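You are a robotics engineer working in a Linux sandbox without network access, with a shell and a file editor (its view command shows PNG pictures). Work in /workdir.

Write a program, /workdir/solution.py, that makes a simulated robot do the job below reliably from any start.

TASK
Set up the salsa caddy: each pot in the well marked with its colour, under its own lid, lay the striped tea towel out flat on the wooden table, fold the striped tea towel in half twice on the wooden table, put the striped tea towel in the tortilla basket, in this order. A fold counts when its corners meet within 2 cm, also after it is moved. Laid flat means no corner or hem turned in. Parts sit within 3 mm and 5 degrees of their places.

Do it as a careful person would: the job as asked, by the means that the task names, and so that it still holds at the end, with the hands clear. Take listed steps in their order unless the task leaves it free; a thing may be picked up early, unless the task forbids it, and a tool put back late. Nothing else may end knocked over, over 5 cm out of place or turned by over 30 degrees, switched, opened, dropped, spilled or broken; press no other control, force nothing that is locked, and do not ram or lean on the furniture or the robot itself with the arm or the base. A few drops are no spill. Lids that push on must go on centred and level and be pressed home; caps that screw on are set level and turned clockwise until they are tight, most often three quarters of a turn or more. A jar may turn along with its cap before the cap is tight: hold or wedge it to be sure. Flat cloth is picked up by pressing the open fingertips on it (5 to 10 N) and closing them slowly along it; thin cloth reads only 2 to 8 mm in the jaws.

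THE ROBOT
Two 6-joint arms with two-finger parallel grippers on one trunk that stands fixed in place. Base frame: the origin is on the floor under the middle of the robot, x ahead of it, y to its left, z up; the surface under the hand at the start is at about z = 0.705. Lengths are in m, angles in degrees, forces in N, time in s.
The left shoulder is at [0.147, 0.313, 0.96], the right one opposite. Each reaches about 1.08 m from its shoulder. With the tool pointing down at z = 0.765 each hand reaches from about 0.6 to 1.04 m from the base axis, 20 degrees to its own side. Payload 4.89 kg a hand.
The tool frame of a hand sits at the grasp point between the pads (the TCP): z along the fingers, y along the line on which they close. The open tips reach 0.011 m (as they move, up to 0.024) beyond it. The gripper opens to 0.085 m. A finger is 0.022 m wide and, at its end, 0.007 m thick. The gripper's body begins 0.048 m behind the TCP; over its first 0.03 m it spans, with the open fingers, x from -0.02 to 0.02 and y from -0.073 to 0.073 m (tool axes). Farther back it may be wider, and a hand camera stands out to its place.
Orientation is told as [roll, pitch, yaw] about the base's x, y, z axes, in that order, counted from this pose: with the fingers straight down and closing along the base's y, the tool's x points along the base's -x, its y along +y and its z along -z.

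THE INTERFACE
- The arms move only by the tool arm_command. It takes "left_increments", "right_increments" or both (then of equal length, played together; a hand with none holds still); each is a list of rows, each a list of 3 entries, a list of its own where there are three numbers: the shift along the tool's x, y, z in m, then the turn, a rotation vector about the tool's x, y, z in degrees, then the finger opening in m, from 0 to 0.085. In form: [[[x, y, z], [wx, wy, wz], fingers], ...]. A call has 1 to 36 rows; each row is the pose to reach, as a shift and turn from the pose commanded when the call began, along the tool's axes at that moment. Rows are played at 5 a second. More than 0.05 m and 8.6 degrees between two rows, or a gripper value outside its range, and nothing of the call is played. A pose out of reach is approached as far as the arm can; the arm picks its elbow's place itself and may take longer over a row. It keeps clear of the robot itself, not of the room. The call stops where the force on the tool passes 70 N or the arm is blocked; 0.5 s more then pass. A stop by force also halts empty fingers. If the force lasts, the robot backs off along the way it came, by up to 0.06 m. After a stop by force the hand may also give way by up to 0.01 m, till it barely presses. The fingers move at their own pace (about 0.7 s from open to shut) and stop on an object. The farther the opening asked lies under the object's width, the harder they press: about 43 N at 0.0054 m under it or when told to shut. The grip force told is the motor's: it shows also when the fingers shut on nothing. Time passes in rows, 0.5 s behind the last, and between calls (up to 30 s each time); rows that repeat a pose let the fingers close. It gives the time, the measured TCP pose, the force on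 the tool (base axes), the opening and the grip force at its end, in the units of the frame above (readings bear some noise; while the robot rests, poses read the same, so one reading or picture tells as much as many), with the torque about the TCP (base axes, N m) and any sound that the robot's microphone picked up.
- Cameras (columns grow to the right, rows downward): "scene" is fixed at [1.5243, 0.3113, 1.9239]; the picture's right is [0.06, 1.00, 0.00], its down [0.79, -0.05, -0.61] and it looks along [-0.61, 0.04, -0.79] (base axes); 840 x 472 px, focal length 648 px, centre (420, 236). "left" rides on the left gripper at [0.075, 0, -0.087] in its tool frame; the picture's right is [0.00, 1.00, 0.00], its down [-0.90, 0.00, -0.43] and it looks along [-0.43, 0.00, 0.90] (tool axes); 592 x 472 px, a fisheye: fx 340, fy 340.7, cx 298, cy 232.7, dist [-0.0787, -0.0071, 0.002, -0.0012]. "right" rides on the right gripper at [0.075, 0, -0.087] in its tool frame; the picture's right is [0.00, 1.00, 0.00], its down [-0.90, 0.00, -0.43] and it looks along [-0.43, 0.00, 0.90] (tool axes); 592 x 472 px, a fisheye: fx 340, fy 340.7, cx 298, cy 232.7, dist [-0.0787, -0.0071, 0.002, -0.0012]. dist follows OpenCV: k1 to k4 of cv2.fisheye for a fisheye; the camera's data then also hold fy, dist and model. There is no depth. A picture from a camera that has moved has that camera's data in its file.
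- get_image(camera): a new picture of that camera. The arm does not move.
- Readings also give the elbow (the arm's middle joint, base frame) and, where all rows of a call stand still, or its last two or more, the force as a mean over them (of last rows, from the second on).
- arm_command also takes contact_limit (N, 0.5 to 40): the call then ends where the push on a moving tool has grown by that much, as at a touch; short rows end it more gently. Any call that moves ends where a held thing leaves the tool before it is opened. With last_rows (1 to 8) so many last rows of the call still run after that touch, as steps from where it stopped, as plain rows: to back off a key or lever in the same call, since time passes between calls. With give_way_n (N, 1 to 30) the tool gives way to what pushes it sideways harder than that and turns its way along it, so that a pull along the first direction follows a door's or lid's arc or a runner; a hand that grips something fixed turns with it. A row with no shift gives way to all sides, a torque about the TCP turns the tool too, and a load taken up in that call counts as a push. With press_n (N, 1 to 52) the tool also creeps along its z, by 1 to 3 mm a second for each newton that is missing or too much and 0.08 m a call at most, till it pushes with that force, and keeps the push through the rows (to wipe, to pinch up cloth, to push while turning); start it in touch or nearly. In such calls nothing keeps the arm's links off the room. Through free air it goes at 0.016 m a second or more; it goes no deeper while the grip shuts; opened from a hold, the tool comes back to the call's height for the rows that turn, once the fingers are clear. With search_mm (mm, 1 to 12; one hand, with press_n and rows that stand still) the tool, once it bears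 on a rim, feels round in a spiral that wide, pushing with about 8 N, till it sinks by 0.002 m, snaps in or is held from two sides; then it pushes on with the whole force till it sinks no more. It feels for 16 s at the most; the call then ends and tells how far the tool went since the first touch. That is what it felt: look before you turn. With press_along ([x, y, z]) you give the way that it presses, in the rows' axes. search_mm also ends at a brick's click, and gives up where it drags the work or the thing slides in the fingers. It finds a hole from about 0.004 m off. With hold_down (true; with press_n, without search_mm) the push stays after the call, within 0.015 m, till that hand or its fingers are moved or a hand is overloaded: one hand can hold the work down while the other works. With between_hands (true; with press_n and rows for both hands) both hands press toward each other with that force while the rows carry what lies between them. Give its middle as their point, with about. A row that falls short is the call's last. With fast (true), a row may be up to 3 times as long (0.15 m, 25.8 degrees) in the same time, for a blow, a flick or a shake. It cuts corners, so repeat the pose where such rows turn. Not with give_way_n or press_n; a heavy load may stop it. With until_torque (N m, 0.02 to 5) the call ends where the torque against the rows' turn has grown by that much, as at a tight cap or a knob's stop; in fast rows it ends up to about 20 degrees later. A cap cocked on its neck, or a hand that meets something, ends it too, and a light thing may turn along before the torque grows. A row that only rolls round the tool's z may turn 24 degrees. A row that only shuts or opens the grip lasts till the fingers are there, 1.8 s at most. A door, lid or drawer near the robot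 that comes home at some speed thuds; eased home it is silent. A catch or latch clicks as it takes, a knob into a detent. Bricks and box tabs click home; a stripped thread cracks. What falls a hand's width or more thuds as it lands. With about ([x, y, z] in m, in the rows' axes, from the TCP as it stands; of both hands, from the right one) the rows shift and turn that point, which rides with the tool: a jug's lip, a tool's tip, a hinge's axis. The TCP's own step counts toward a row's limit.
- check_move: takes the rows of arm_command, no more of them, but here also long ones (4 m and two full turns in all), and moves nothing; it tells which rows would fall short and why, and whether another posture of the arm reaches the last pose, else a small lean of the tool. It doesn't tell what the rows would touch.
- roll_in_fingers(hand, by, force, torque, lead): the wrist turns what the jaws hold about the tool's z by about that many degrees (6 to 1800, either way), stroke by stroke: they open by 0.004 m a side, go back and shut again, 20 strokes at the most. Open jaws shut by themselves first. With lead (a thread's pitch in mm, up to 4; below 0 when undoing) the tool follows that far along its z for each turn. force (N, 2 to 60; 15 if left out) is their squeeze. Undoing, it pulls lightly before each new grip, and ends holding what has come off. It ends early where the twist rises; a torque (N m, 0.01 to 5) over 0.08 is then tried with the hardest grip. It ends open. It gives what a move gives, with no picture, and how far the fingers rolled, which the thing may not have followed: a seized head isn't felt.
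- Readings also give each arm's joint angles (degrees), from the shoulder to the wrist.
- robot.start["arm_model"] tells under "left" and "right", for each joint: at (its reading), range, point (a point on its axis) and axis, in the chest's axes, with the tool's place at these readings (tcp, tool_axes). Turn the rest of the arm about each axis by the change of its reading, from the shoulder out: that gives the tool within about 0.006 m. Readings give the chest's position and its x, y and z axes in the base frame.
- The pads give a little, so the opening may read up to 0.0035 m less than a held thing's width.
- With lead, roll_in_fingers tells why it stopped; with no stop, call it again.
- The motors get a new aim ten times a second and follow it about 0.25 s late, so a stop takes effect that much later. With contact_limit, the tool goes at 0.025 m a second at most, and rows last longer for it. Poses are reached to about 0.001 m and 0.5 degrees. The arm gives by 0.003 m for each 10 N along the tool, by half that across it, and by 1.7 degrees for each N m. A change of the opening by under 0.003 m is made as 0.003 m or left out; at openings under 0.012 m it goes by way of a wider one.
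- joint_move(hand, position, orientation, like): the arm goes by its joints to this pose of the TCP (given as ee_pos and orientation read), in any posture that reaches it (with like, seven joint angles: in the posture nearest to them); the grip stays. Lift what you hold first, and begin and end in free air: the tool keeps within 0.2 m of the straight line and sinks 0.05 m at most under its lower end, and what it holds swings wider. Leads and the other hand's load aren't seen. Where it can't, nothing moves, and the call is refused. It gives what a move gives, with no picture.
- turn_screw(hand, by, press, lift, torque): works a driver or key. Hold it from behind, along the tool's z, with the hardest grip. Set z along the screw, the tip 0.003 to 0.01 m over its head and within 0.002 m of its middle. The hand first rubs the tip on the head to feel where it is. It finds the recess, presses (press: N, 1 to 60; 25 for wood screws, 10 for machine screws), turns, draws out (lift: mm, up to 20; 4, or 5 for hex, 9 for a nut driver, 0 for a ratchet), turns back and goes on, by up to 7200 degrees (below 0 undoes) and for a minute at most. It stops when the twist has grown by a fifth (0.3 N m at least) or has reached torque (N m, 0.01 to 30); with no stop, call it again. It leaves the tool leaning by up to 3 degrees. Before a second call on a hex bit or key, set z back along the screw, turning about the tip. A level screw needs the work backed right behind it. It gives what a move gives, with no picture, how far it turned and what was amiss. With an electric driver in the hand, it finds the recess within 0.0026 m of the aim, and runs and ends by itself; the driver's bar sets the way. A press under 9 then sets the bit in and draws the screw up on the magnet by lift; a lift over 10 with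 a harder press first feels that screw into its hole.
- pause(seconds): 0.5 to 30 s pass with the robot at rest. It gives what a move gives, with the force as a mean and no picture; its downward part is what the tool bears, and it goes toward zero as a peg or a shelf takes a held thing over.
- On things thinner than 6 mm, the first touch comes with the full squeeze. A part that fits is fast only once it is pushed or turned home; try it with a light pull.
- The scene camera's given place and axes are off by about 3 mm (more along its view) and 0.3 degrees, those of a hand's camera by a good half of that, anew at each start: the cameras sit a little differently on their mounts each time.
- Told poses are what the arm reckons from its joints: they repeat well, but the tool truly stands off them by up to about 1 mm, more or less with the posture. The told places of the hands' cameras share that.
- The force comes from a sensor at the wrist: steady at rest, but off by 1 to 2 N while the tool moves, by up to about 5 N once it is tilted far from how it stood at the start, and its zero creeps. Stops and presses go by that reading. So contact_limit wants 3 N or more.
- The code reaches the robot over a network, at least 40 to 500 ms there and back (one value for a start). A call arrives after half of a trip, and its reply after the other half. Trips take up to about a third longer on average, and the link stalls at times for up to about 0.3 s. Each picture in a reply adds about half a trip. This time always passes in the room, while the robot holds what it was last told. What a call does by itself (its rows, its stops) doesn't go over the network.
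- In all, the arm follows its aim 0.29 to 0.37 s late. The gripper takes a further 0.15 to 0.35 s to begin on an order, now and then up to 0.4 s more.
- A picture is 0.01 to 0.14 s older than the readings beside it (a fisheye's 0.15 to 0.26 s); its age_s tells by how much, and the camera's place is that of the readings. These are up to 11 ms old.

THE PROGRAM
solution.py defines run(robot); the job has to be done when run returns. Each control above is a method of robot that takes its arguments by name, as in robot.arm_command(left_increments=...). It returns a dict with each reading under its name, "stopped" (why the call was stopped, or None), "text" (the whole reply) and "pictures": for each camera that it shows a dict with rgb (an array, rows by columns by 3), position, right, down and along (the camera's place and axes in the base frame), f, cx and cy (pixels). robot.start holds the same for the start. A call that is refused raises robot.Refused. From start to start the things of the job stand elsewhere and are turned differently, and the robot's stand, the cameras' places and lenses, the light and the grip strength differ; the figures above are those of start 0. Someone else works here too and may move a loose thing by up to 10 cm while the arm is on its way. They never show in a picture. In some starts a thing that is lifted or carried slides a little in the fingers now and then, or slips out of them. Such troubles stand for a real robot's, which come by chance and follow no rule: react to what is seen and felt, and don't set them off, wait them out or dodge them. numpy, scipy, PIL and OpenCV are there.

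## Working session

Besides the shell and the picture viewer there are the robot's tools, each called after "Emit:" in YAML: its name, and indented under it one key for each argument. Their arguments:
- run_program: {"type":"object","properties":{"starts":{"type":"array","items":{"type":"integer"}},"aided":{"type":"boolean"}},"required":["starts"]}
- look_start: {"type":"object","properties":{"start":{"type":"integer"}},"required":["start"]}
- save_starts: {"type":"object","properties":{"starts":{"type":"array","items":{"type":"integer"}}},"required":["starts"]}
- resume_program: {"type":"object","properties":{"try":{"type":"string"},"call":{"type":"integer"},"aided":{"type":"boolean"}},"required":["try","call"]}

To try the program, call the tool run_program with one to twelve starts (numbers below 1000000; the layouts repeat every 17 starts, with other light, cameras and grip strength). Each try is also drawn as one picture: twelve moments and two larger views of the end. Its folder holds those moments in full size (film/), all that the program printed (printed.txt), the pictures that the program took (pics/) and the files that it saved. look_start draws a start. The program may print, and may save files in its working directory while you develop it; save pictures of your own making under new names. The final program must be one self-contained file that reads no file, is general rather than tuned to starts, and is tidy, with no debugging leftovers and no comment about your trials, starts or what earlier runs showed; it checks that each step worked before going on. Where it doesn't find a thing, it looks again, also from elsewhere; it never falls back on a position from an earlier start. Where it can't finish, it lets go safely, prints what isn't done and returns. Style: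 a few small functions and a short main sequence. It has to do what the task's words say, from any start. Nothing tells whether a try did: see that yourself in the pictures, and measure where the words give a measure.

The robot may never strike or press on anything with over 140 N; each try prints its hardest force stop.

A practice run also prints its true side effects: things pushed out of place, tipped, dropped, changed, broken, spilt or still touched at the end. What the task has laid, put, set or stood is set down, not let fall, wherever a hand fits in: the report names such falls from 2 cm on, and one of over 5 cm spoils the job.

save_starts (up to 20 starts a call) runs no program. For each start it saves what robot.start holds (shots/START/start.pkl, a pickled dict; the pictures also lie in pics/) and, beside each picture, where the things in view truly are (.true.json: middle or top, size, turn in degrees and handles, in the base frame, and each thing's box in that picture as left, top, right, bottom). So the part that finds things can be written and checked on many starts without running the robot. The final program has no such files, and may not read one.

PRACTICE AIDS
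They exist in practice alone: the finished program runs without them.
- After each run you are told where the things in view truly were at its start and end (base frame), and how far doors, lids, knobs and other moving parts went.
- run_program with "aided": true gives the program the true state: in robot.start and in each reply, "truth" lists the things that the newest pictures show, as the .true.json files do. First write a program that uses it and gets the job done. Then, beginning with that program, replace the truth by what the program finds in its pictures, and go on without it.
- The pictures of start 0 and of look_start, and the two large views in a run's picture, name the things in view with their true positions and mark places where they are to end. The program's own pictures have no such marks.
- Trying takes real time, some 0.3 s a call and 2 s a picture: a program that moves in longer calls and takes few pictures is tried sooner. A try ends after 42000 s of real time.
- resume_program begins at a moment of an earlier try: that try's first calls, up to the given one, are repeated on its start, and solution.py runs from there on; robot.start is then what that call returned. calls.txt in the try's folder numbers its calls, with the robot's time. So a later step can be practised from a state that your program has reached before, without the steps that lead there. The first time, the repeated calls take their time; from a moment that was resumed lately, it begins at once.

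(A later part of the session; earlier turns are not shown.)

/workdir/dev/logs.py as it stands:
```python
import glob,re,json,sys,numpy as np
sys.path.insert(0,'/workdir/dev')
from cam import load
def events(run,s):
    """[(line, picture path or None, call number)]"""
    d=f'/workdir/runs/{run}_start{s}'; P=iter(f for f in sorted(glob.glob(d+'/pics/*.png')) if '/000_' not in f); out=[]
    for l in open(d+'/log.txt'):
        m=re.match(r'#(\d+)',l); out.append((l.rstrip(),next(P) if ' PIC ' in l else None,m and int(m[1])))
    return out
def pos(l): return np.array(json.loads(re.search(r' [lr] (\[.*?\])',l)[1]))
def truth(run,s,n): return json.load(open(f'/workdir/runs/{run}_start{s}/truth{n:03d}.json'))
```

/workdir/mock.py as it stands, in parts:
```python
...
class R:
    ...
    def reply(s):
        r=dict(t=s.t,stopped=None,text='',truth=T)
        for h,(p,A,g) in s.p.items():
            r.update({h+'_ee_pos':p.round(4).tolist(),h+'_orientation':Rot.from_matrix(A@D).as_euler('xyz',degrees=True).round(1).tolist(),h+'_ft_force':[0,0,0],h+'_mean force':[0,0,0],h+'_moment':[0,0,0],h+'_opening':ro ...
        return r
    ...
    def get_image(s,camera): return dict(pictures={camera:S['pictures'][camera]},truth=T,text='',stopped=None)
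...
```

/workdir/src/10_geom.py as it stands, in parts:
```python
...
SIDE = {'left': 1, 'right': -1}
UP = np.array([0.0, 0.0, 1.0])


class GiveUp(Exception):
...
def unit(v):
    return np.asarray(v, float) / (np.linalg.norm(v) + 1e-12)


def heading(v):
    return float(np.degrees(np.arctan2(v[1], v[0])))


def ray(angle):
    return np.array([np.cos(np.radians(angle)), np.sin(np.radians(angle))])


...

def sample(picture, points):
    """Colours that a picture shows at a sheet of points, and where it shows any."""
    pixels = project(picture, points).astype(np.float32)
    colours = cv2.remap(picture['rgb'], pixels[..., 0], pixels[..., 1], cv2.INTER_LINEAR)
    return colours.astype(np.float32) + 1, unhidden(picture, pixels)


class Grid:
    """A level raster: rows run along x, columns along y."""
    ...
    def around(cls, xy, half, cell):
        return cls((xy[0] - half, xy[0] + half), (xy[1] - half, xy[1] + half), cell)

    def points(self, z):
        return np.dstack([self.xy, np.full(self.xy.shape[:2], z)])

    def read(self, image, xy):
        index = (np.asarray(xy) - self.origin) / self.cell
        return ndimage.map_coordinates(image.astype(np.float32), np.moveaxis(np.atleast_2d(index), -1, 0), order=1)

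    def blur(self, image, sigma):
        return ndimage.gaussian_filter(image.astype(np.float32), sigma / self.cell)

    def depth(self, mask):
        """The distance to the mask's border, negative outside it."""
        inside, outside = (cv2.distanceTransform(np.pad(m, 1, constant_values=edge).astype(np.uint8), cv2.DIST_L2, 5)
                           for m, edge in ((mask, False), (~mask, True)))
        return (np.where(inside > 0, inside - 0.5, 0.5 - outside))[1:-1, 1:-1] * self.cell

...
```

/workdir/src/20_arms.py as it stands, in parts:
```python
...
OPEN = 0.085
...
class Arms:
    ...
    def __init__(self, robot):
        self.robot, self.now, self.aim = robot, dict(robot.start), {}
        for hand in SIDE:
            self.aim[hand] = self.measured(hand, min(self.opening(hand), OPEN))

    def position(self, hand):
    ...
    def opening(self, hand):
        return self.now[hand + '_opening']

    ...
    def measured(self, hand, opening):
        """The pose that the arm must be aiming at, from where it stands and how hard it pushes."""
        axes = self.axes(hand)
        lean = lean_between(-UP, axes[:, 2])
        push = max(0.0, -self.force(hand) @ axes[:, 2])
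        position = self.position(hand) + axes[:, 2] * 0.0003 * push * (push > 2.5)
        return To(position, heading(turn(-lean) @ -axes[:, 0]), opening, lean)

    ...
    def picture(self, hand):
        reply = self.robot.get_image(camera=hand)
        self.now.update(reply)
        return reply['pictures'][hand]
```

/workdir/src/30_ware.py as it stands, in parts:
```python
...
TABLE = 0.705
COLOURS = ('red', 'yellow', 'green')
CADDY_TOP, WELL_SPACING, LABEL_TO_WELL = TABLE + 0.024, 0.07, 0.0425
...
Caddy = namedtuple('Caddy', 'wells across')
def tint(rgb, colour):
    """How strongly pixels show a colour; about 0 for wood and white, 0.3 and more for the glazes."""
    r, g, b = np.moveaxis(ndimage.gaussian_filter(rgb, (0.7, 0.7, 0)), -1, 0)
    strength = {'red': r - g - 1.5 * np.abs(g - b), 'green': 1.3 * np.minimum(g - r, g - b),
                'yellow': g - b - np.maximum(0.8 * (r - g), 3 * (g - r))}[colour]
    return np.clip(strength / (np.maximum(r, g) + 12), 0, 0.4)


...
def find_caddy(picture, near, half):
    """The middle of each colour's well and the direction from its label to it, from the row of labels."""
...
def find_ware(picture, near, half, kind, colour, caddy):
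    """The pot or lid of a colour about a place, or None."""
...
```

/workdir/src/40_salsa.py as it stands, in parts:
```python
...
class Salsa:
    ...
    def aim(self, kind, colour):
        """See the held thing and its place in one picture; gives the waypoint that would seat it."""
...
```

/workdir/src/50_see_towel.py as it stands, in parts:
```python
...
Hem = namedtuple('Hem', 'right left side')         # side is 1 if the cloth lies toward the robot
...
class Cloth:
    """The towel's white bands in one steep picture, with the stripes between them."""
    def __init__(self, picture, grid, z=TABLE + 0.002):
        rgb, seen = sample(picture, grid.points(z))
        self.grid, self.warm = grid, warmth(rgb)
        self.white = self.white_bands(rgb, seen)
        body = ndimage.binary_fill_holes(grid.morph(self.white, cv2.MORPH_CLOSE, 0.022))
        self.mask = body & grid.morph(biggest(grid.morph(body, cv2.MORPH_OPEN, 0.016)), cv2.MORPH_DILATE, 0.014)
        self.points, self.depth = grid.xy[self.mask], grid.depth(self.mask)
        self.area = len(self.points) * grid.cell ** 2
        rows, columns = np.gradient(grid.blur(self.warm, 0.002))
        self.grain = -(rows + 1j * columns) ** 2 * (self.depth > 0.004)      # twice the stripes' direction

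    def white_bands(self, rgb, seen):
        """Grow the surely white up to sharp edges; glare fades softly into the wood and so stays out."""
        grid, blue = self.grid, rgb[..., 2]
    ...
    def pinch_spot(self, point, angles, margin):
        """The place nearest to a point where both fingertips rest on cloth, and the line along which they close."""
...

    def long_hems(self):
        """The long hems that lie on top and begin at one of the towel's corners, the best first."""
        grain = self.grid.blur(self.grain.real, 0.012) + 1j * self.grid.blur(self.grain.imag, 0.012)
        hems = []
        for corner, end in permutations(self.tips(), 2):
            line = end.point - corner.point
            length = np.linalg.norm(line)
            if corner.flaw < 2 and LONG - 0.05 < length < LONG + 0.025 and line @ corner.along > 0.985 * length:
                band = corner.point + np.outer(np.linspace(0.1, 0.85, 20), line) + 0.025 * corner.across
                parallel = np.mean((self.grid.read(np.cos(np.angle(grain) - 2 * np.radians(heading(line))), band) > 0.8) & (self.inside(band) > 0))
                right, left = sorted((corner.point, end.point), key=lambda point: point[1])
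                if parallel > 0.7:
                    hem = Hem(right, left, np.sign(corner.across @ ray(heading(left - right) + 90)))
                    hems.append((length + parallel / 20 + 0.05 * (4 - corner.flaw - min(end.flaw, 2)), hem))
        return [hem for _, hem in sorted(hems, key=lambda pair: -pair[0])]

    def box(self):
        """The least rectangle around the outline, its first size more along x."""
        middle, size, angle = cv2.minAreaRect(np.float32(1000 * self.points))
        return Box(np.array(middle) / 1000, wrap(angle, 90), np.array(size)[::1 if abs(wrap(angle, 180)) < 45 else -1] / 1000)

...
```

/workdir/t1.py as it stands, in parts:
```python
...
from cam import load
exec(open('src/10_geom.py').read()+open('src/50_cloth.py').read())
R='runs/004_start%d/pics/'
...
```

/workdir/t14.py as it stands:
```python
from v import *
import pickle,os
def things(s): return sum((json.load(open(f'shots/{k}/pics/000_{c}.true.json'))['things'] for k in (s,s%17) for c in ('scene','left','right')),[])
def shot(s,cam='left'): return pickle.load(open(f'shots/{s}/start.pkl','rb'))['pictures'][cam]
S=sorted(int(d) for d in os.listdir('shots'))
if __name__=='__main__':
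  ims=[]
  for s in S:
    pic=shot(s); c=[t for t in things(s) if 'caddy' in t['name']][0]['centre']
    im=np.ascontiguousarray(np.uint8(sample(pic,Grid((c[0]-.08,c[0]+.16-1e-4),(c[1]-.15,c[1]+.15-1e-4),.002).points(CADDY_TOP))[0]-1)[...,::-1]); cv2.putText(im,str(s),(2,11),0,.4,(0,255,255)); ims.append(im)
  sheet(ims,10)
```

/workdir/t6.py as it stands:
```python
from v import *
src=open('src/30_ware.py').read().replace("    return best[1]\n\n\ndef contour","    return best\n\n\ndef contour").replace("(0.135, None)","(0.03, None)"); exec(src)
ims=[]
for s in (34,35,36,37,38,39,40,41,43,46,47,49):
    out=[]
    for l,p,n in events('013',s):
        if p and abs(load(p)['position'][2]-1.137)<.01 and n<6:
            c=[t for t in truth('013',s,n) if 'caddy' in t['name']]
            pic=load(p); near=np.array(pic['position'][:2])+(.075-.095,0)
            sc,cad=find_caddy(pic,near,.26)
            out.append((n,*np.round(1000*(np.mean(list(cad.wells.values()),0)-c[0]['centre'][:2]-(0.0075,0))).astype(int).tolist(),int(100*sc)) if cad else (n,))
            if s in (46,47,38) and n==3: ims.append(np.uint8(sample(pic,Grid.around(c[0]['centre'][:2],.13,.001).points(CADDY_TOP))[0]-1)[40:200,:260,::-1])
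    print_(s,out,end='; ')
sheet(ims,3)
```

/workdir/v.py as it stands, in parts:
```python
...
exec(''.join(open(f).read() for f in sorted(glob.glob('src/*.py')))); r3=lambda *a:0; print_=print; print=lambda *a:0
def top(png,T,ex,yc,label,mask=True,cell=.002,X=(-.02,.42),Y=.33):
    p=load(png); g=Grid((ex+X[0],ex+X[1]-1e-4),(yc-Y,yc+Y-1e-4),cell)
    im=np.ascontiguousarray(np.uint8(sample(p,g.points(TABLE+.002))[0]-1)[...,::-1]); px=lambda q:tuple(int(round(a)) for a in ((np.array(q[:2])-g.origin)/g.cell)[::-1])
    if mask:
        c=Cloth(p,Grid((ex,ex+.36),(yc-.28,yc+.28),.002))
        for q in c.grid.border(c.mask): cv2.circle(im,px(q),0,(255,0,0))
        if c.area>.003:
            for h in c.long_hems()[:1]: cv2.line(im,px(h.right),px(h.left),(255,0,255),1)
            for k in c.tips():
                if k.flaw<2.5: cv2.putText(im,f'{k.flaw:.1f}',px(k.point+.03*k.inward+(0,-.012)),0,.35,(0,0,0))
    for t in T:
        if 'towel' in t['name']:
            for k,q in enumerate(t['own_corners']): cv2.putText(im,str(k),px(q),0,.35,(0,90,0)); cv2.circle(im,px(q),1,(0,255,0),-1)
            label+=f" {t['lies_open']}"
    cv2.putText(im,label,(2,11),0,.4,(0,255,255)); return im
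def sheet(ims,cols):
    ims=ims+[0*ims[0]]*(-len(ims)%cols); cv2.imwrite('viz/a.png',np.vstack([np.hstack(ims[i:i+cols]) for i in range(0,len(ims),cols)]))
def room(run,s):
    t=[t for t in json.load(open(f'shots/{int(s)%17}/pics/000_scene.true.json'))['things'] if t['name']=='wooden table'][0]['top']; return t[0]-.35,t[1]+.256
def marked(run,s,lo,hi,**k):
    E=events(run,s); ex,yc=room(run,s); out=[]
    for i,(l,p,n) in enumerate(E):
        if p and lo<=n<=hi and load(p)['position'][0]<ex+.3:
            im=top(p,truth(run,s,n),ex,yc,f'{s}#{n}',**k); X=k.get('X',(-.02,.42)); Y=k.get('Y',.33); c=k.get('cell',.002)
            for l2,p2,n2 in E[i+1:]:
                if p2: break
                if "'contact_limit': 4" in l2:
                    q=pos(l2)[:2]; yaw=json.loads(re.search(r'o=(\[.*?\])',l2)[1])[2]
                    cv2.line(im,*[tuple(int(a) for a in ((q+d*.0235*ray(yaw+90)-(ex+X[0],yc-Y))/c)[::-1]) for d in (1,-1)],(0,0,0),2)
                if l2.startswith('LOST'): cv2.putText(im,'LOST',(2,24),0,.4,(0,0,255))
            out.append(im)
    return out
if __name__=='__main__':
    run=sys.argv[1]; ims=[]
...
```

```bash
cd /workdir; python3 - <<'E'
p='src/10_geom.py'; s=open(p).read()
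s=s.replace('''def sample(picture, points):''','''def colour_gains(picture):
    """The gains for red, green and blue that give the wood in a picture its usual hue."""
    pixels = picture['rgb'].reshape(-1, 3) + 1.0
    wood = pixels[(pixels[:, 0] > np.maximum(110, 1.25 * pixels[:, 2])) & (pixels[:, 0] < 250)]
    return WOOD / np.median(wood / wood[:, [1]], 0) if len(wood) > 2000 else np.ones(3)


def balanced(picture, gains):
    """The picture without its colour cast; an overexposed channel counts as the pixel's brightest."""
    rgb = picture['rgb'] * gains
    return dict(picture, rgb=np.float32(np.where(picture['rgb'] < 252, rgb, rgb.max(-1, keepdims=True))))


def sample(picture, points):''')
s=s.replace("UP = np.array([0.0, 0.0, 1.0])\n","UP = np.array([0.0, 0.0, 1.0])\nWOOD = np.array([1.36, 1.0, 0.71])\n")
s=s.replace("return colours.astype(np.float32) + 1, unhidden","return colours.astype(np.float32) + 1, unhidden")
open(p,'w').write(s)
p='src/20_arms.py'; s=open(p).read()
s=s.replace("""        self.robot, self.now, self.aim = robot, dict(robot.start), {}
        for hand in SIDE:
            self.aim[hand] = self.measured(hand, min(self.opening(hand), OPEN))
""","""        self.robot, self.now = robot, dict(robot.start)
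        self.aim = {hand: self.measured(hand, min(self.opening(hand), OPEN)) for hand in SIDE}
        self.gains = {hand: colour_gains(robot.start['pictures'][hand]) for hand in SIDE}
""")
s=s.replace("""        reply = self.robot.get_image(camera=hand)
        self.now.update(reply)
        return reply['pictures'][hand]""","""        return balanced(self.robot.get_image(camera=hand)['pictures'][hand], self.gains[hand])""")
open(p,'w').write(s)
p='v.py'; s=open(p).read()
s=s.replace("def top(png","""import functools,os
_load=load
@functools.lru_cache(None)
def _gains(d,cam): return colour_gains(_load(f'{d}/000_{cam}.png')) if os.path.exists(f'{d}/000_{cam}.png') else np.ones(3)
def load(p): return balanced(_load(p),_gains(os.path.dirname(p),p[:-4].split('_')[-1]))
def top(png""",1).replace("np.uint8(sample(p,g.points(TABLE+.002))[0]-1)","np.uint8((sample(p,g.points(TABLE+.002))[0]-1).clip(0,255))")
open(p,'w').write(s)
E
cat > t15.py <<'E'
from t14 import *
src=open('src/30_ware.py').read().replace("    return best[1]\n\n\ndef contour","    return best\n\n\ndef contour").replace("(0.135, None)","(0.03, None)"); exec(src)
G=np.array([[colour_gains(shot(s,c)) for c in ('left','right')] for s in S]); np.set_printoptions(precision=3,suppress=True)
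print_(np.median(G,0),G.std(0))
out=[]
for s in S:
    pic=shot(s); T=things(s); c=np.array([t for t in T if 'caddy' in t['name']][0]['centre'][:2])
    if sample(pic,Grid((c[0]-.05,c[0]+.0),(c[1]-.1,c[1]+.1),.002).points(CADDY_TOP))[1].mean()<.97: continue
    a=[]
    for p in (pic,balanced(pic,colour_gains(pic))):
        sc,cad=find_caddy(p,c,.16); a.append(f"{int(100*sc)}{'' if cad and np.linalg.norm(np.mean(list(cad.wells.values()),0)-c-(.0075,0))<.007 else '!'}")
    out.append(f"{s}:{'>'.join(a)}")
print_(' '.join(out))
E
python3 t15.py; sed -i 's/np.uint8(sample(pic,Grid.around(c\[0\]\[.centre.\]\[:2\],.13,.001).points(CADDY_TOP))\[0\]-1)/np.uint8((sample(pic,Grid.around(c[0]["centre"][:2],.13,.001).points(CADDY_TOP))[0]-1).clip(0,255))/' t6.py; python3 t6.py
```

```text
[[1.038 1.    0.941]
 [0.99  1.    1.002]] [[0.061 0.    0.06 ]
 [0.045 0.    0.044]]
0:31>29 1:30>30 2:25>27 3:30>28 5:29>26 6:28>31 7:20>18 8:29>30 9:21>21 10:25>28 12:26>26 13:29>30 15:27>24 16:26>27 46:11>24 101:28>26 103:26>25 104:28>27 106:24>26 107:29>30 108:27>28 109:26>24 111:24>28 112:29>28 114:25>24 116:28>27 118:26>26 120:22>19 121:27>31 122:29>27 123:28>26 124:26>26 125:30>31 126:23>23 127:26>28 128:29>29 129:30>30 130:27>28 131:25>26 132:28>27 133:29>27 134:24>27 135:31>31 136:28>29 137:30>29
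34 [(3, 0, -2, 27), (5, 0, -2, 28)]; 35 [(3, 2, -2, 29), (5, 4, -2, 30)]; 36 [(3, -3, 0, 29), (5, -2, 0, 31)]; 37 [(3, 0, 2, 29), (5, 0, 2, 31)]; 38 [(3, 0, 0, 29), (5, 0, 0, 29)]; 39 [(3, 2, -2, 25), (5, 2, -2, 26)]; 40 [(3, 2, 0, 21), (5, 5, 0, 22)]; 41 [(3, 0, -1, 25), (5, 3, 2, 25)]; 43 [(3, 2, -1, 32), (5, 3, 0, 31)]; 46 [(3, 1, 2, 19), (5, 3, 1, 24)]; 47 [(3, -2, 2, 26), (5, -2, 2, 28)]; 49 [(3, -2, -1, 28), (5, -1, -3, 28)]; 
```

```bash
cd /workdir; sed -i 's/WOOD = np.array(\[1.36, 1.0, 0.71\])/WOOD = np.array([1.32, 1.0, 0.745])/' src/10_geom.py
cat > t16.py <<'E'
from t14 import *
def check(pic,T,tag):
    c=np.array([t for t in T if 'caddy' in t['name']][0]['centre'][:2])+(.0075,0)
    cad=Caddy({k:c+(0,y) for k,y in zip(COLOURS,(-.07,0,.07))},ray(0)); bad=[]; n=0
    for kind in ('pot','lid'):
        W=[np.array(t['centre']) for t in T if t['name']=='salsa '+kind]; W=np.unique(np.array(W),axis=0)
        vis=[w for w in W if sample(pic,Grid.around(w[:2],.036,.004).points(w[2]))[1].all()]
        got=[find_ware(pic,c+(.1,0),.3,kind,col,cad) for col in COLOURS]
        for w in vis:
            n+=1; e=min([np.linalg.norm(g.middle[:2]-w[:2]) for g in got if g]+[9])
            if e>.01: bad.append((kind,round(e,3)))
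        for g in got:
            if g and np.linalg.norm(W[:,:2]-g.middle[:2],axis=1).min()>.015: bad.append(('false',kind,g.colour))
    if bad: print_(tag,bad)
    return n
N=0
for s in (34,35,36,37,38,39,40,41,43,46,47,49):
    for l,p,n in events('013',s):
        if p and n in (3,5): N+=check(load(p),truth('013',s,n)+[t for t in things(s%17) if 'caddy' in t['name']],f'{s}#{n}')
print_(N); N=0
for s in S:
    pic=shot(s); N+=check(balanced(pic,colour_gains(pic)),things(s),s)
print_(N)
E
time python3 t16.py
```

```text
37#3 [('pot', np.float64(0.011)), ('pot', np.float64(0.011))]
46#5 [('pot', np.float64(0.098))]
47#5 [('lid', np.float64(0.084))]
129
12 [('pot', np.float64(0.098))]
14 [('false', 'lid', 'green')]
46 [('pot', np.float64(0.012))]
104 [('pot', np.float64(0.011))]
105 [('false', 'lid', 'red'), ('false', 'lid', 'green')]
108 [('pot', np.float64(0.016)), ('false', 'pot', 'green')]
109 [('false', 'lid', 'yellow')]
111 [('lid', np.float64(0.111))]
124 [('pot', np.float64(0.012))]
129 [('false', 'lid', 'yellow')]
135 [('pot', np.float64(0.011))]
146
real	1m5.103s
user	1m4.810s
sys	0m0.484s
```

```bash
cd /workdir; cat > t17.py <<'E'
from t14 import *
ims=[]
for s in (46,47):
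    for l,p,n in events('013',s):
        if p and n==5:
            pic=load(p); T=truth('013',s,n)+things(s%17); c=np.array([t for t in T if 'caddy' in t['name']][0]['centre'][:2])+(.0075,0)
            g=Grid((c[0]-.07,c[0]+.33-1e-4),(c[1]-.18,c[1]+.18-1e-4),.002); rgb,seen=sample(pic,g.points(TABLE+.028))
            ims+=[np.uint8(rgb.clip(0,255))[...,::-1],np.uint8(600*np.dstack([tint(rgb,k)*seen for k in ('yellow','green','red')]))]
            cad=Caddy({k:c+(0,y) for k,y in zip(COLOURS,(-.07,0,.07))},ray(0))
            print_(s,[(k,col) for k in ('pot','lid') for col in COLOURS if not find_ware(pic,c+(.1,0),.3,k,col,cad)])
sheet([cv2.resize(i,None,fx=1.5,fy=1.5) for i in ims],4)
E
python3 t17.py
```

```text
46 [('pot', 'yellow')]
47 [('lid', 'yellow')]
```

View /workdir/viz/a.png

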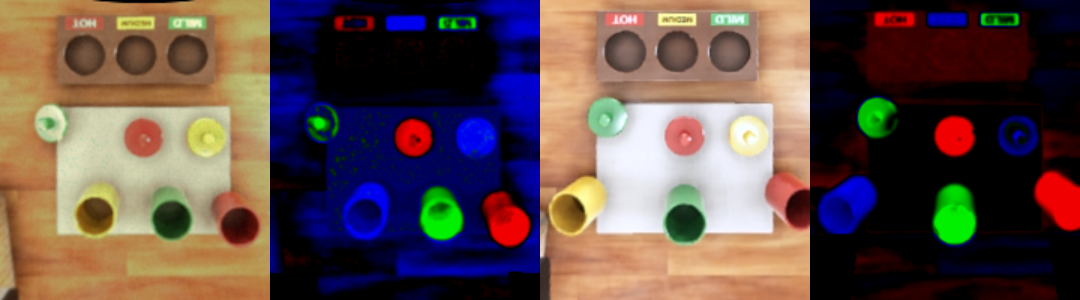

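```bash
cd /workdir; python3 - <<'E'
p='src/10_geom.py'; s=open(p).read()
a=s.index('def colour_gains'); b=s.index('def sample(')
s=s[:a]+'''def colour_gains(picture):
    """The gains for red, green and blue that give the wood in a picture its usual hue."""
    r, g, b = picture['rgb'].reshape(-1, 3).T + 1.0
    wood = (r > np.maximum(110, 1.25 * b)) & (g < 250)
    if np.sum(wood & (r < 250)) < 2000:
        return np.ones(3)
    return WOOD / [np.median((r / g)[wood & (r < 250)]), 1, np.median((b / g)[wood])]


def balanced(picture, gains):
    """The picture without its colour cast; overexposed red is restored from green and blue as it would be on wood."""
    r, g, b = np.moveaxis(picture['rgb'] * gains, -1, 0)
    restored = np.minimum(g + np.clip(1.25 * (g - b), 0, 0.32 * g), 255)
    return dict(picture, rgb=np.float32(np.dstack([np.maximum(r, restored * (picture['rgb'][..., 0] > 250)), g, b]).clip(0, 255)))


'''+s[b:]
open(p,'w').write(s)
E
python3 t17.py; python3 t16.py; python3 t6.py
```

```text
46 [('lid', 'green')]
47 [('lid', 'yellow')]
37#3 [('pot', np.float64(0.011)), ('pot', np.float64(0.011))]
46#5 [('lid', np.float64(0.132))]
47#5 [('lid', np.float64(0.084))]
129
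9 [('false', 'lid', 'yellow')]
12 [('pot', np.float64(0.098))]
14 [('false', 'lid', 'green')]
46 [('pot', np.float64(0.011))]
104 [('pot', np.float64(0.011))]
105 [('false', 'lid', 'red'), ('false', 'lid', 'green')]
108 [('pot', np.float64(0.016)), ('false', 'pot', 'green')]
109 [('false', 'lid', 'yellow')]
111 [('lid', np.float64(0.111))]
119 [('false', 'lid', 'yellow')]
124 [('pot', np.float64(0.012))]
129 [('false', 'lid', 'yellow')]
135 [('pot', np.float64(0.011))]
146
34 [(3, 0, -2, 28), (5, 0, -2, 29)]; 35 [(3, 2, -2, 29), (5, 4, -2, 30)]; 36 [(3, -3, 0, 30), (5, -2, 0, 31)]; 37 [(3, 0, 2, 30), (5, 0, 2, 31)]; 38 [(3, 0, 0, 30), (5, 0, 0, 30)]; 39 [(3, 2, -2, 24), (5, 2, -2, 24)]; 40 [(3, 4, 0, 22), (5, 5, 0, 20)]; 41 [(3, 0, -1, 25), (5, 3, 2, 26)]; 43 [(3, 2, -1, 31), (5, 3, 0, 31)]; 46 [(3, 1, 0, 21), (5, 3, 1, 23)]; 47 [(3, -2, 2, 24), (5, -2, 2, 26)]; 49 [(3, -2, -1, 29), (5, -1, -3, 29)]; 
```

```bash
cd /workdir; cat > t18.py <<'E'
from v import *
def looks(runs=(('013',(34,35,36,37,38,39,40,41,43,49)),('009',(0,1,5,7,8,11,14)))):
    for run,S in runs:
        for s in S:
            E=events(run,s); ex,yc=room(run,s)
            for i,(l,p,n) in enumerate(E):
                if p and n>12 and 'left' in l and load(p)['position'][2]>1.2 and load(p)['position'][0]<ex+.3 and os.path.exists(f'runs/{run}_start{s}/truth{n:03d}.json'):
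                    T=[t for t in truth(run,s,n) if 'towel' in t['name']]
                    if T: yield run,s,n,p,T[0],ex,yc
def draw(run,s,n,p,T,ex,yc,extra=None):
    g=Grid((ex-.0,ex+.35-1e-4),(yc-.28,yc+.28-1e-4),.002); P=load(p)
    im=np.ascontiguousarray(np.uint8((sample(P,g.points(TABLE+.002))[0]-1).clip(0,255))[...,::-1]); px=lambda q:tuple(int(round(a)) for a in ((np.array(q[:2])-g.origin)/g.cell)[::-1])
    for k,q in enumerate(T['own_corners']): cv2.putText(im,str(k),px(q),0,.35,(0,90,0)); cv2.circle(im,px(q),1,(0,255,0),-1)
    if extra: extra(im,px,Cloth(P,Grid((ex,ex+.36),(yc-.275,yc+.275),.002)))
    cv2.putText(im,f'{s}#{n}',(2,11),0,.4,(0,255,255)); return im
def hem(im,px,c):
    for h in c.long_hems()[:1]: cv2.line(im,px(h.right),px(h.left),(255,0,255),1)
if __name__=='__main__':
    ims=[]; last=None
    for a in looks():
        if .4<a[4]['lies_open']<.75 and a[4]['top_z']>.73 and (a[0]=='013'):
            if last is None or np.abs(np.array(a[4]['own_corners'])-last).max()>.03: ims.append(draw(*a,hem))
            last=np.array(a[4]['own_corners'])
    sheet(ims,5)
E
python3 t18.py
```

```text
(no output)
```

View /workdir/viz/a.png

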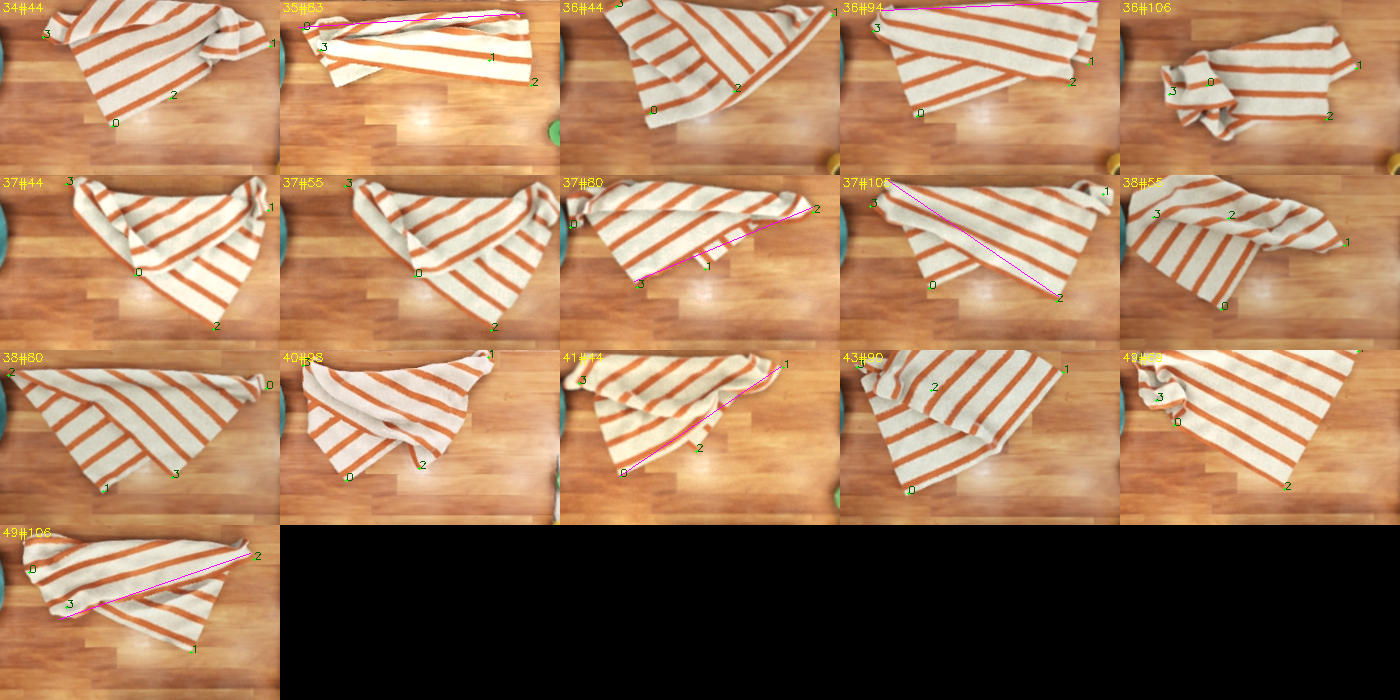

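```bash
cd /workdir; python3 - <<'E'
p='src/50_see_towel.py'; s=open(p).read()
a=s.index('    def long_hems(self):'); b=s.index('    def box(self):')
s=s[:a]+'''    def stripes(self, xy, reach=0.04):
        """The heading of the stripes about a point."""
        return np.degrees(np.angle(self.grain[np.linalg.norm(self.grid.xy - xy, axis=-1) < reach].sum())) / 2

    def long_bands(self):
        """The two ends of each straight run that stays in one white band for nearly the towel's length."""
        grid, sheet, runs = self.grid, Grid((-0.24, 0.24), (-0.3, 0.3), 0.003).xy[..., ::-1], []
        grain, white = grid.blur(self.grain.real, 0.01) + 1j * grid.blur(self.grain.imag, 0.01), grid.depth(self.white & self.mask)
        for angle in range(30, 151, 2):
            xy = self.points.mean(0) + sheet @ [ray(angle), ray(angle + 90)]
            band = grid.read(np.minimum(1000 * white - 1.5, np.cos(np.angle(grain) - np.radians(2 * angle)) - 0.3), xy) > 0
            labels, _ = ndimage.label(band, [[0, 0, 0], [1, 1, 1], [0, 0, 0]])
            runs += [xy[run][0, [0, -1]] for run in ndimage.find_objects(labels) if run[1].stop - run[1].start > 110]
        bands = []
        for run in sorted(runs, key=lambda run: -np.linalg.norm(run[1] - run[0])):
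            if all(abs((run.mean(0) - band[0]) @ ray(heading(band[1] - band[0]) + 90)) > 0.025 for band in bands):
                bands.append(run)
        return bands, grain, white

    def long_hems(self):
        """Where to pinch the long hems that lie on top, the best first: in their outermost white band, near its ends."""
        bands, grain, white = self.long_bands()
        hems, tips = [], self.tips()
        for ends in bands:
            angle = heading(ends[1] - ends[0])
            along, across, line = ray(angle), ray(angle + 90), np.linspace(*ends, 30)
            parallel = (np.cos(np.angle(grain) - np.radians(2 * angle)) > 0.7) & self.white & self.mask
            beside = [max(self.grid.read(parallel, line + side * offset * across).mean() for offset in (0.04, 0.05, 0.06)) for side in (1, -1)]
            if min(beside) > 0.3 or max(beside) < 0.4:
                continue
            side, spots, merit = np.sign(beside[0] - beside[1]), [], np.linalg.norm(ends[1] - ends[0])
            for end, inward in zip(ends, (along, -along)):
                section = end + 0.04 * inward + np.outer(np.linspace(-0.02, 0.02, 21), across)
                spot = section[self.grid.read(white, section).argmax()] - 0.012 * side * across - 0.01 * inward
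                tip = min(tips, key=lambda tip: np.linalg.norm(tip.point - end))
                if np.linalg.norm(tip.point - end) < 0.06:
                    spot = spot + inward * min((tip.point - spot) @ inward + 0.03, 0)
                    merit += 0.03 * (2 - min(tip.flaw, 2))
                spots.append(self.pinch_spot(spot, [angle], 0.004)[0])
            hems.append((merit, Hem(*spots, side)))
        return [hem for _, hem in sorted(hems, key=lambda pair: -pair[0])]

'''+s[b:]
open(p,'w').write(s)
E
cat > t19.py <<'E'
from t18 import *
def hem2(im,px,c):
    if c.area<.01: return
    for b in c.long_bands()[0]: cv2.line(im,px(b[0]),px(b[1]),(255,200,0),1)
    for h in c.long_hems()[:1]:
        u=unit(h.left-h.right)
        for q in (h.right,h.left): cv2.line(im,px(q-.0235*u),px(q+.0235*u),(0,0,0),2)
        m=(h.left+h.right)/2; cv2.line(im,px(m),px(m+.02*h.side*ray(heading(u)+90)),(255,0,255),2)
ims=[]; last=None
for a in looks():
    if .38<a[4]['lies_open']<.93 and not(a[0]=='013' and (a[1],a[2]) in((34,113),(34,115),(39,74),(39,76),(34,145),(39,106)) or a[0]=='013' and a[2]>139):
        if last is None or np.abs(np.array(a[4]['own_corners'])-last).max()>.03: ims.append(cv2.resize(draw(*a,hem2),None,fx=.9,fy=.9,interpolation=cv2.INTER_AREA))
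        last=np.array(a[4]['own_corners'])
print_(len(ims)); sheet(ims,6)
E
time python3 t19.py
```

```text
56
real	0m23.919s
user	0m23.294s
sys	0m0.800s
```

View /workdir/viz/a.png

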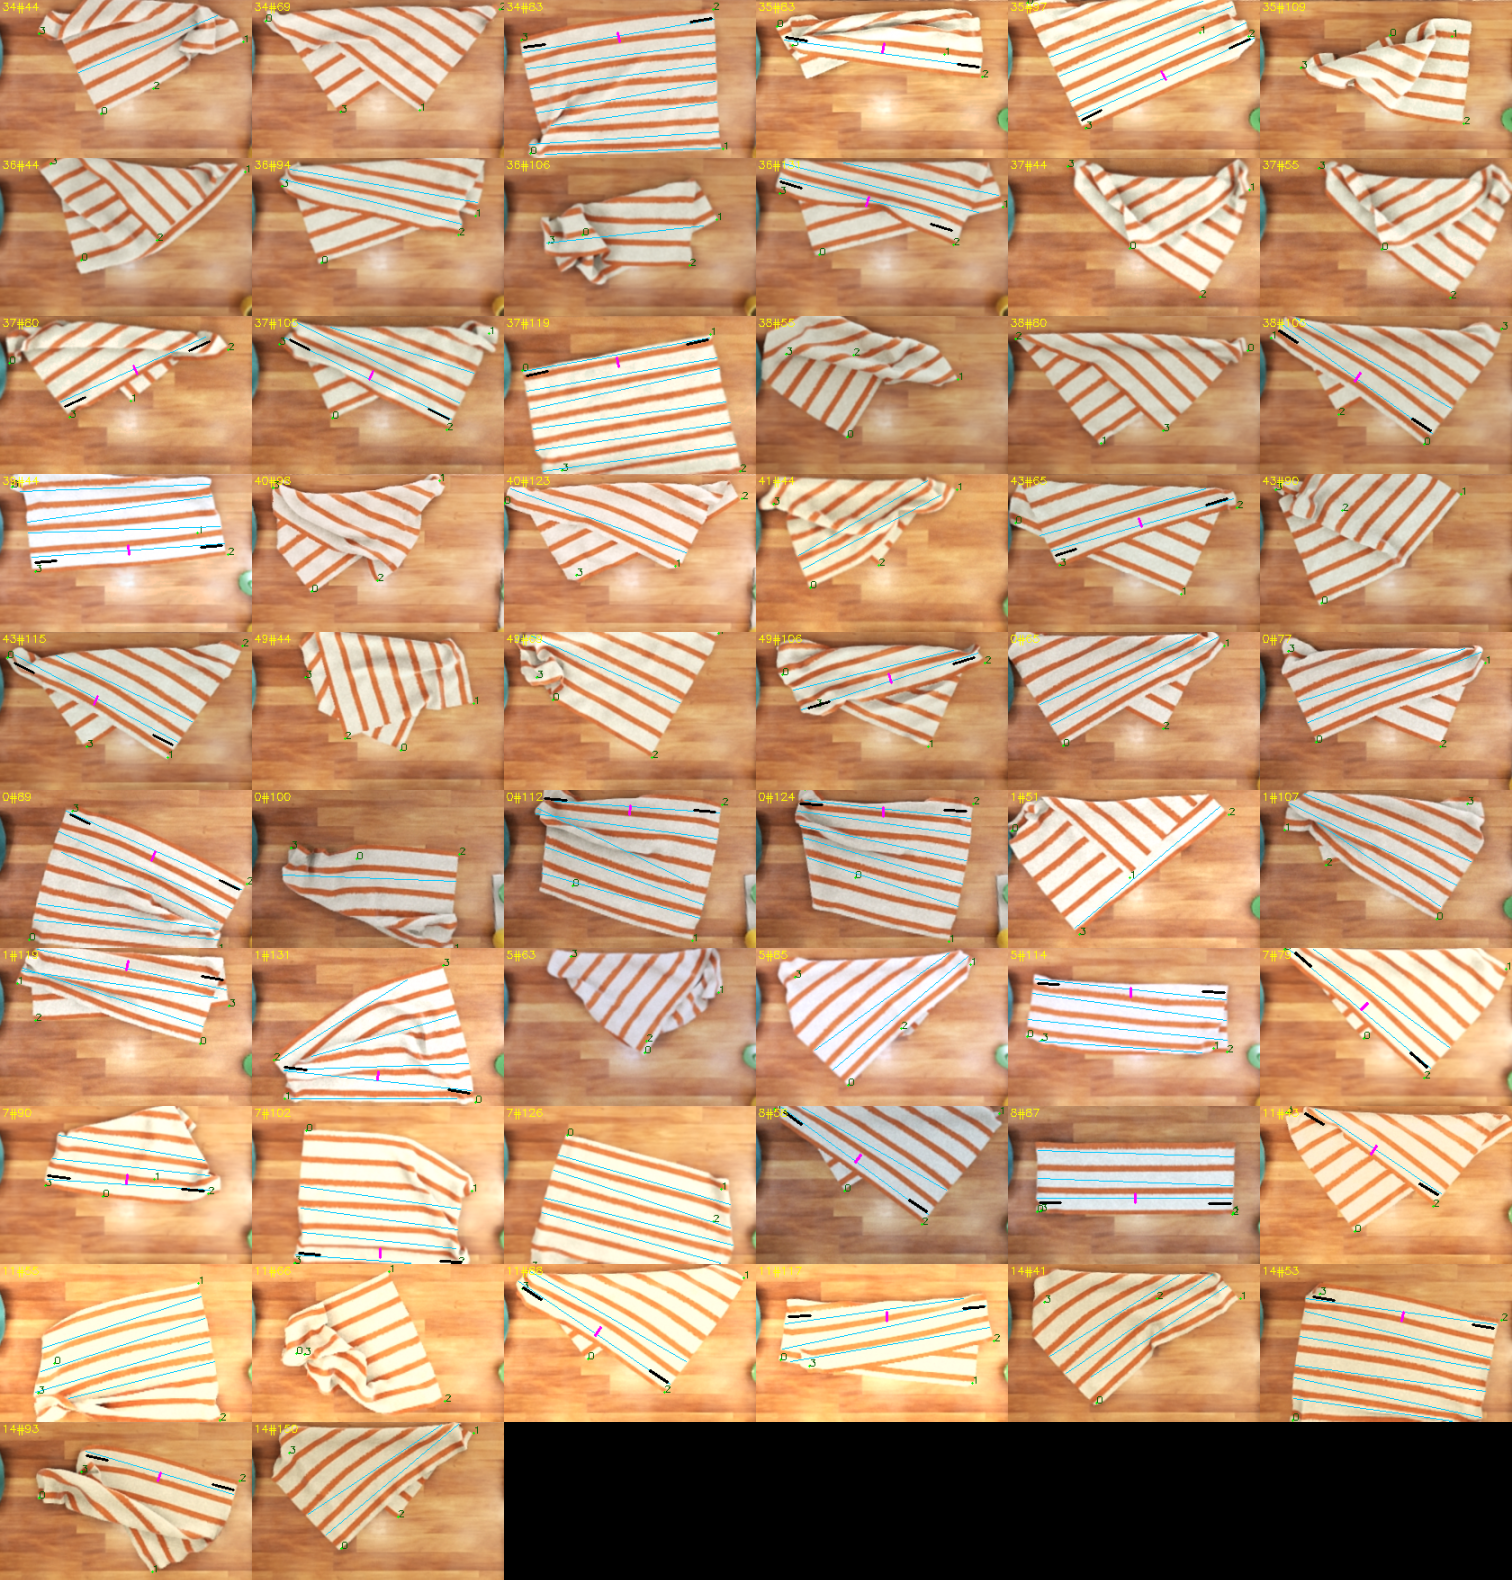

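```bash
cd /workdir; python3 - <<'E'
p='src/50_see_towel.py'; s=open(p).read()
a=s.index('    def long_bands(self):'); b=s.index('    def box(self):')
s=s[:a]+'''    def long_bands(self):
        """The middle lines, from right to left, of the white bands that show for nearly the towel's length."""
        across, along = np.moveaxis(Grid((-0.24, 0.24), (-0.3, 0.3), 0.003).xy[..., None], 2, 0)
        runs, bands = [], []
        for angle, bend in product(range(30, 151, 3), (-0.5, 0, 0.5)):
            xy = self.points.mean(0) + along * ray(angle) + (across + bend * along ** 2) * ray(angle + 90)
            inside = self.grid.read(np.minimum(1000 * self.white_depth - 1.5, self.parallel(angle) - 0.3), xy) > 0
            labels, _ = ndimage.label(inside, [[0, 0, 0], [1, 1, 1], [0, 0, 0]])
            runs += [xy[run][0] for run in ndimage.find_objects(labels) if run[1].stop - run[1].start > 112]
        for run in sorted(runs, key=len, reverse=True):
            if all(np.linalg.norm(band - run[len(run) // 2], axis=1).min() > 0.025 for band in bands):
                shifts = np.outer(np.linspace(-0.016, 0.016, 17), ray(heading(run[-1] - run[0]) + 90))
                middle = shifts[self.grid.read(self.white_depth, run[:, None] + shifts).argmax(1)]
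                bands.append(run + ndimage.median_filter(middle, (21, 1)))
        return bands

    def long_hems(self):
        """Where to pinch the long hems that lie on top, the best first: in their outermost white band, near its ends."""
        hems, tips = [], self.tips()
        for band in self.long_bands():
            angle = heading(band[-1] - band[0])
            across, neighbour = ray(angle + 90), (self.parallel(angle) > 0.6) & (self.white_depth > 0.009)
            beside = [self.grid.read(neighbour, band + np.array([0.04, 0.05])[:, None, None] * side * across).max(0).mean() for side in (1, -1)]
            if min(beside) > 0.3 or max(beside) < 0.45:
                continue
            side, spots, merit = np.sign(beside[0] - beside[1]), [], 0.003 * len(band)
            for end, inward in ((band[0], ray(angle)), (band[-1], -ray(angle))):
                spot = end + 0.03 * inward - 0.014 * side * across
                tip = min(tips, key=lambda tip: np.linalg.norm(tip.point - end))
                if np.linalg.norm(tip.point - end) < 0.06:
                    spot += inward * min((tip.point - end) @ inward, 0)
                    merit += 0.03 * (2 - min(tip.flaw, 2))
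                spots.append(self.pinch_spot(spot, [angle], 0.004)[0])
            hems.append((merit, Hem(*spots, side)))
        return [hem for _, hem in sorted(hems, key=lambda pair: -pair[0])]

'''+s[b:]
s=s.replace('''    def long_bands(self):''','''    def parallel(self, angle):
        """1 where the stripes run at this heading, -1 where they run across it."""
        return np.cos(self.lay - np.radians(2 * angle))

    def long_bands(self):''')
s=s.replace('''      # twice the stripes' direction
''','''      # twice the stripes' direction
        self.lay = np.arctan2(grid.blur(self.grain.imag, 0.01), grid.blur(self.grain.real, 0.01))
        self.white_depth = grid.depth(self.white & self.mask)
''')
open(p,'w').write(s)
E
sed -i 's/for b in c.long_bands()\[0\]: cv2.line(im,px(b\[0\]),px(b\[1\]),(255,200,0),1)/for b in c.long_bands(): cv2.polylines(im,[np.array([px(q) for q in b])],False,(255,200,0),1)/; s/fx=.9,fy=.9/fx=.75,fy=.75/; s/sheet(ims,6)/sheet(ims,7)/' t19.py; time python3 t19.py
```

```text
56
real	0m43.807s
user	0m43.256s
sys	0m0.740s
```

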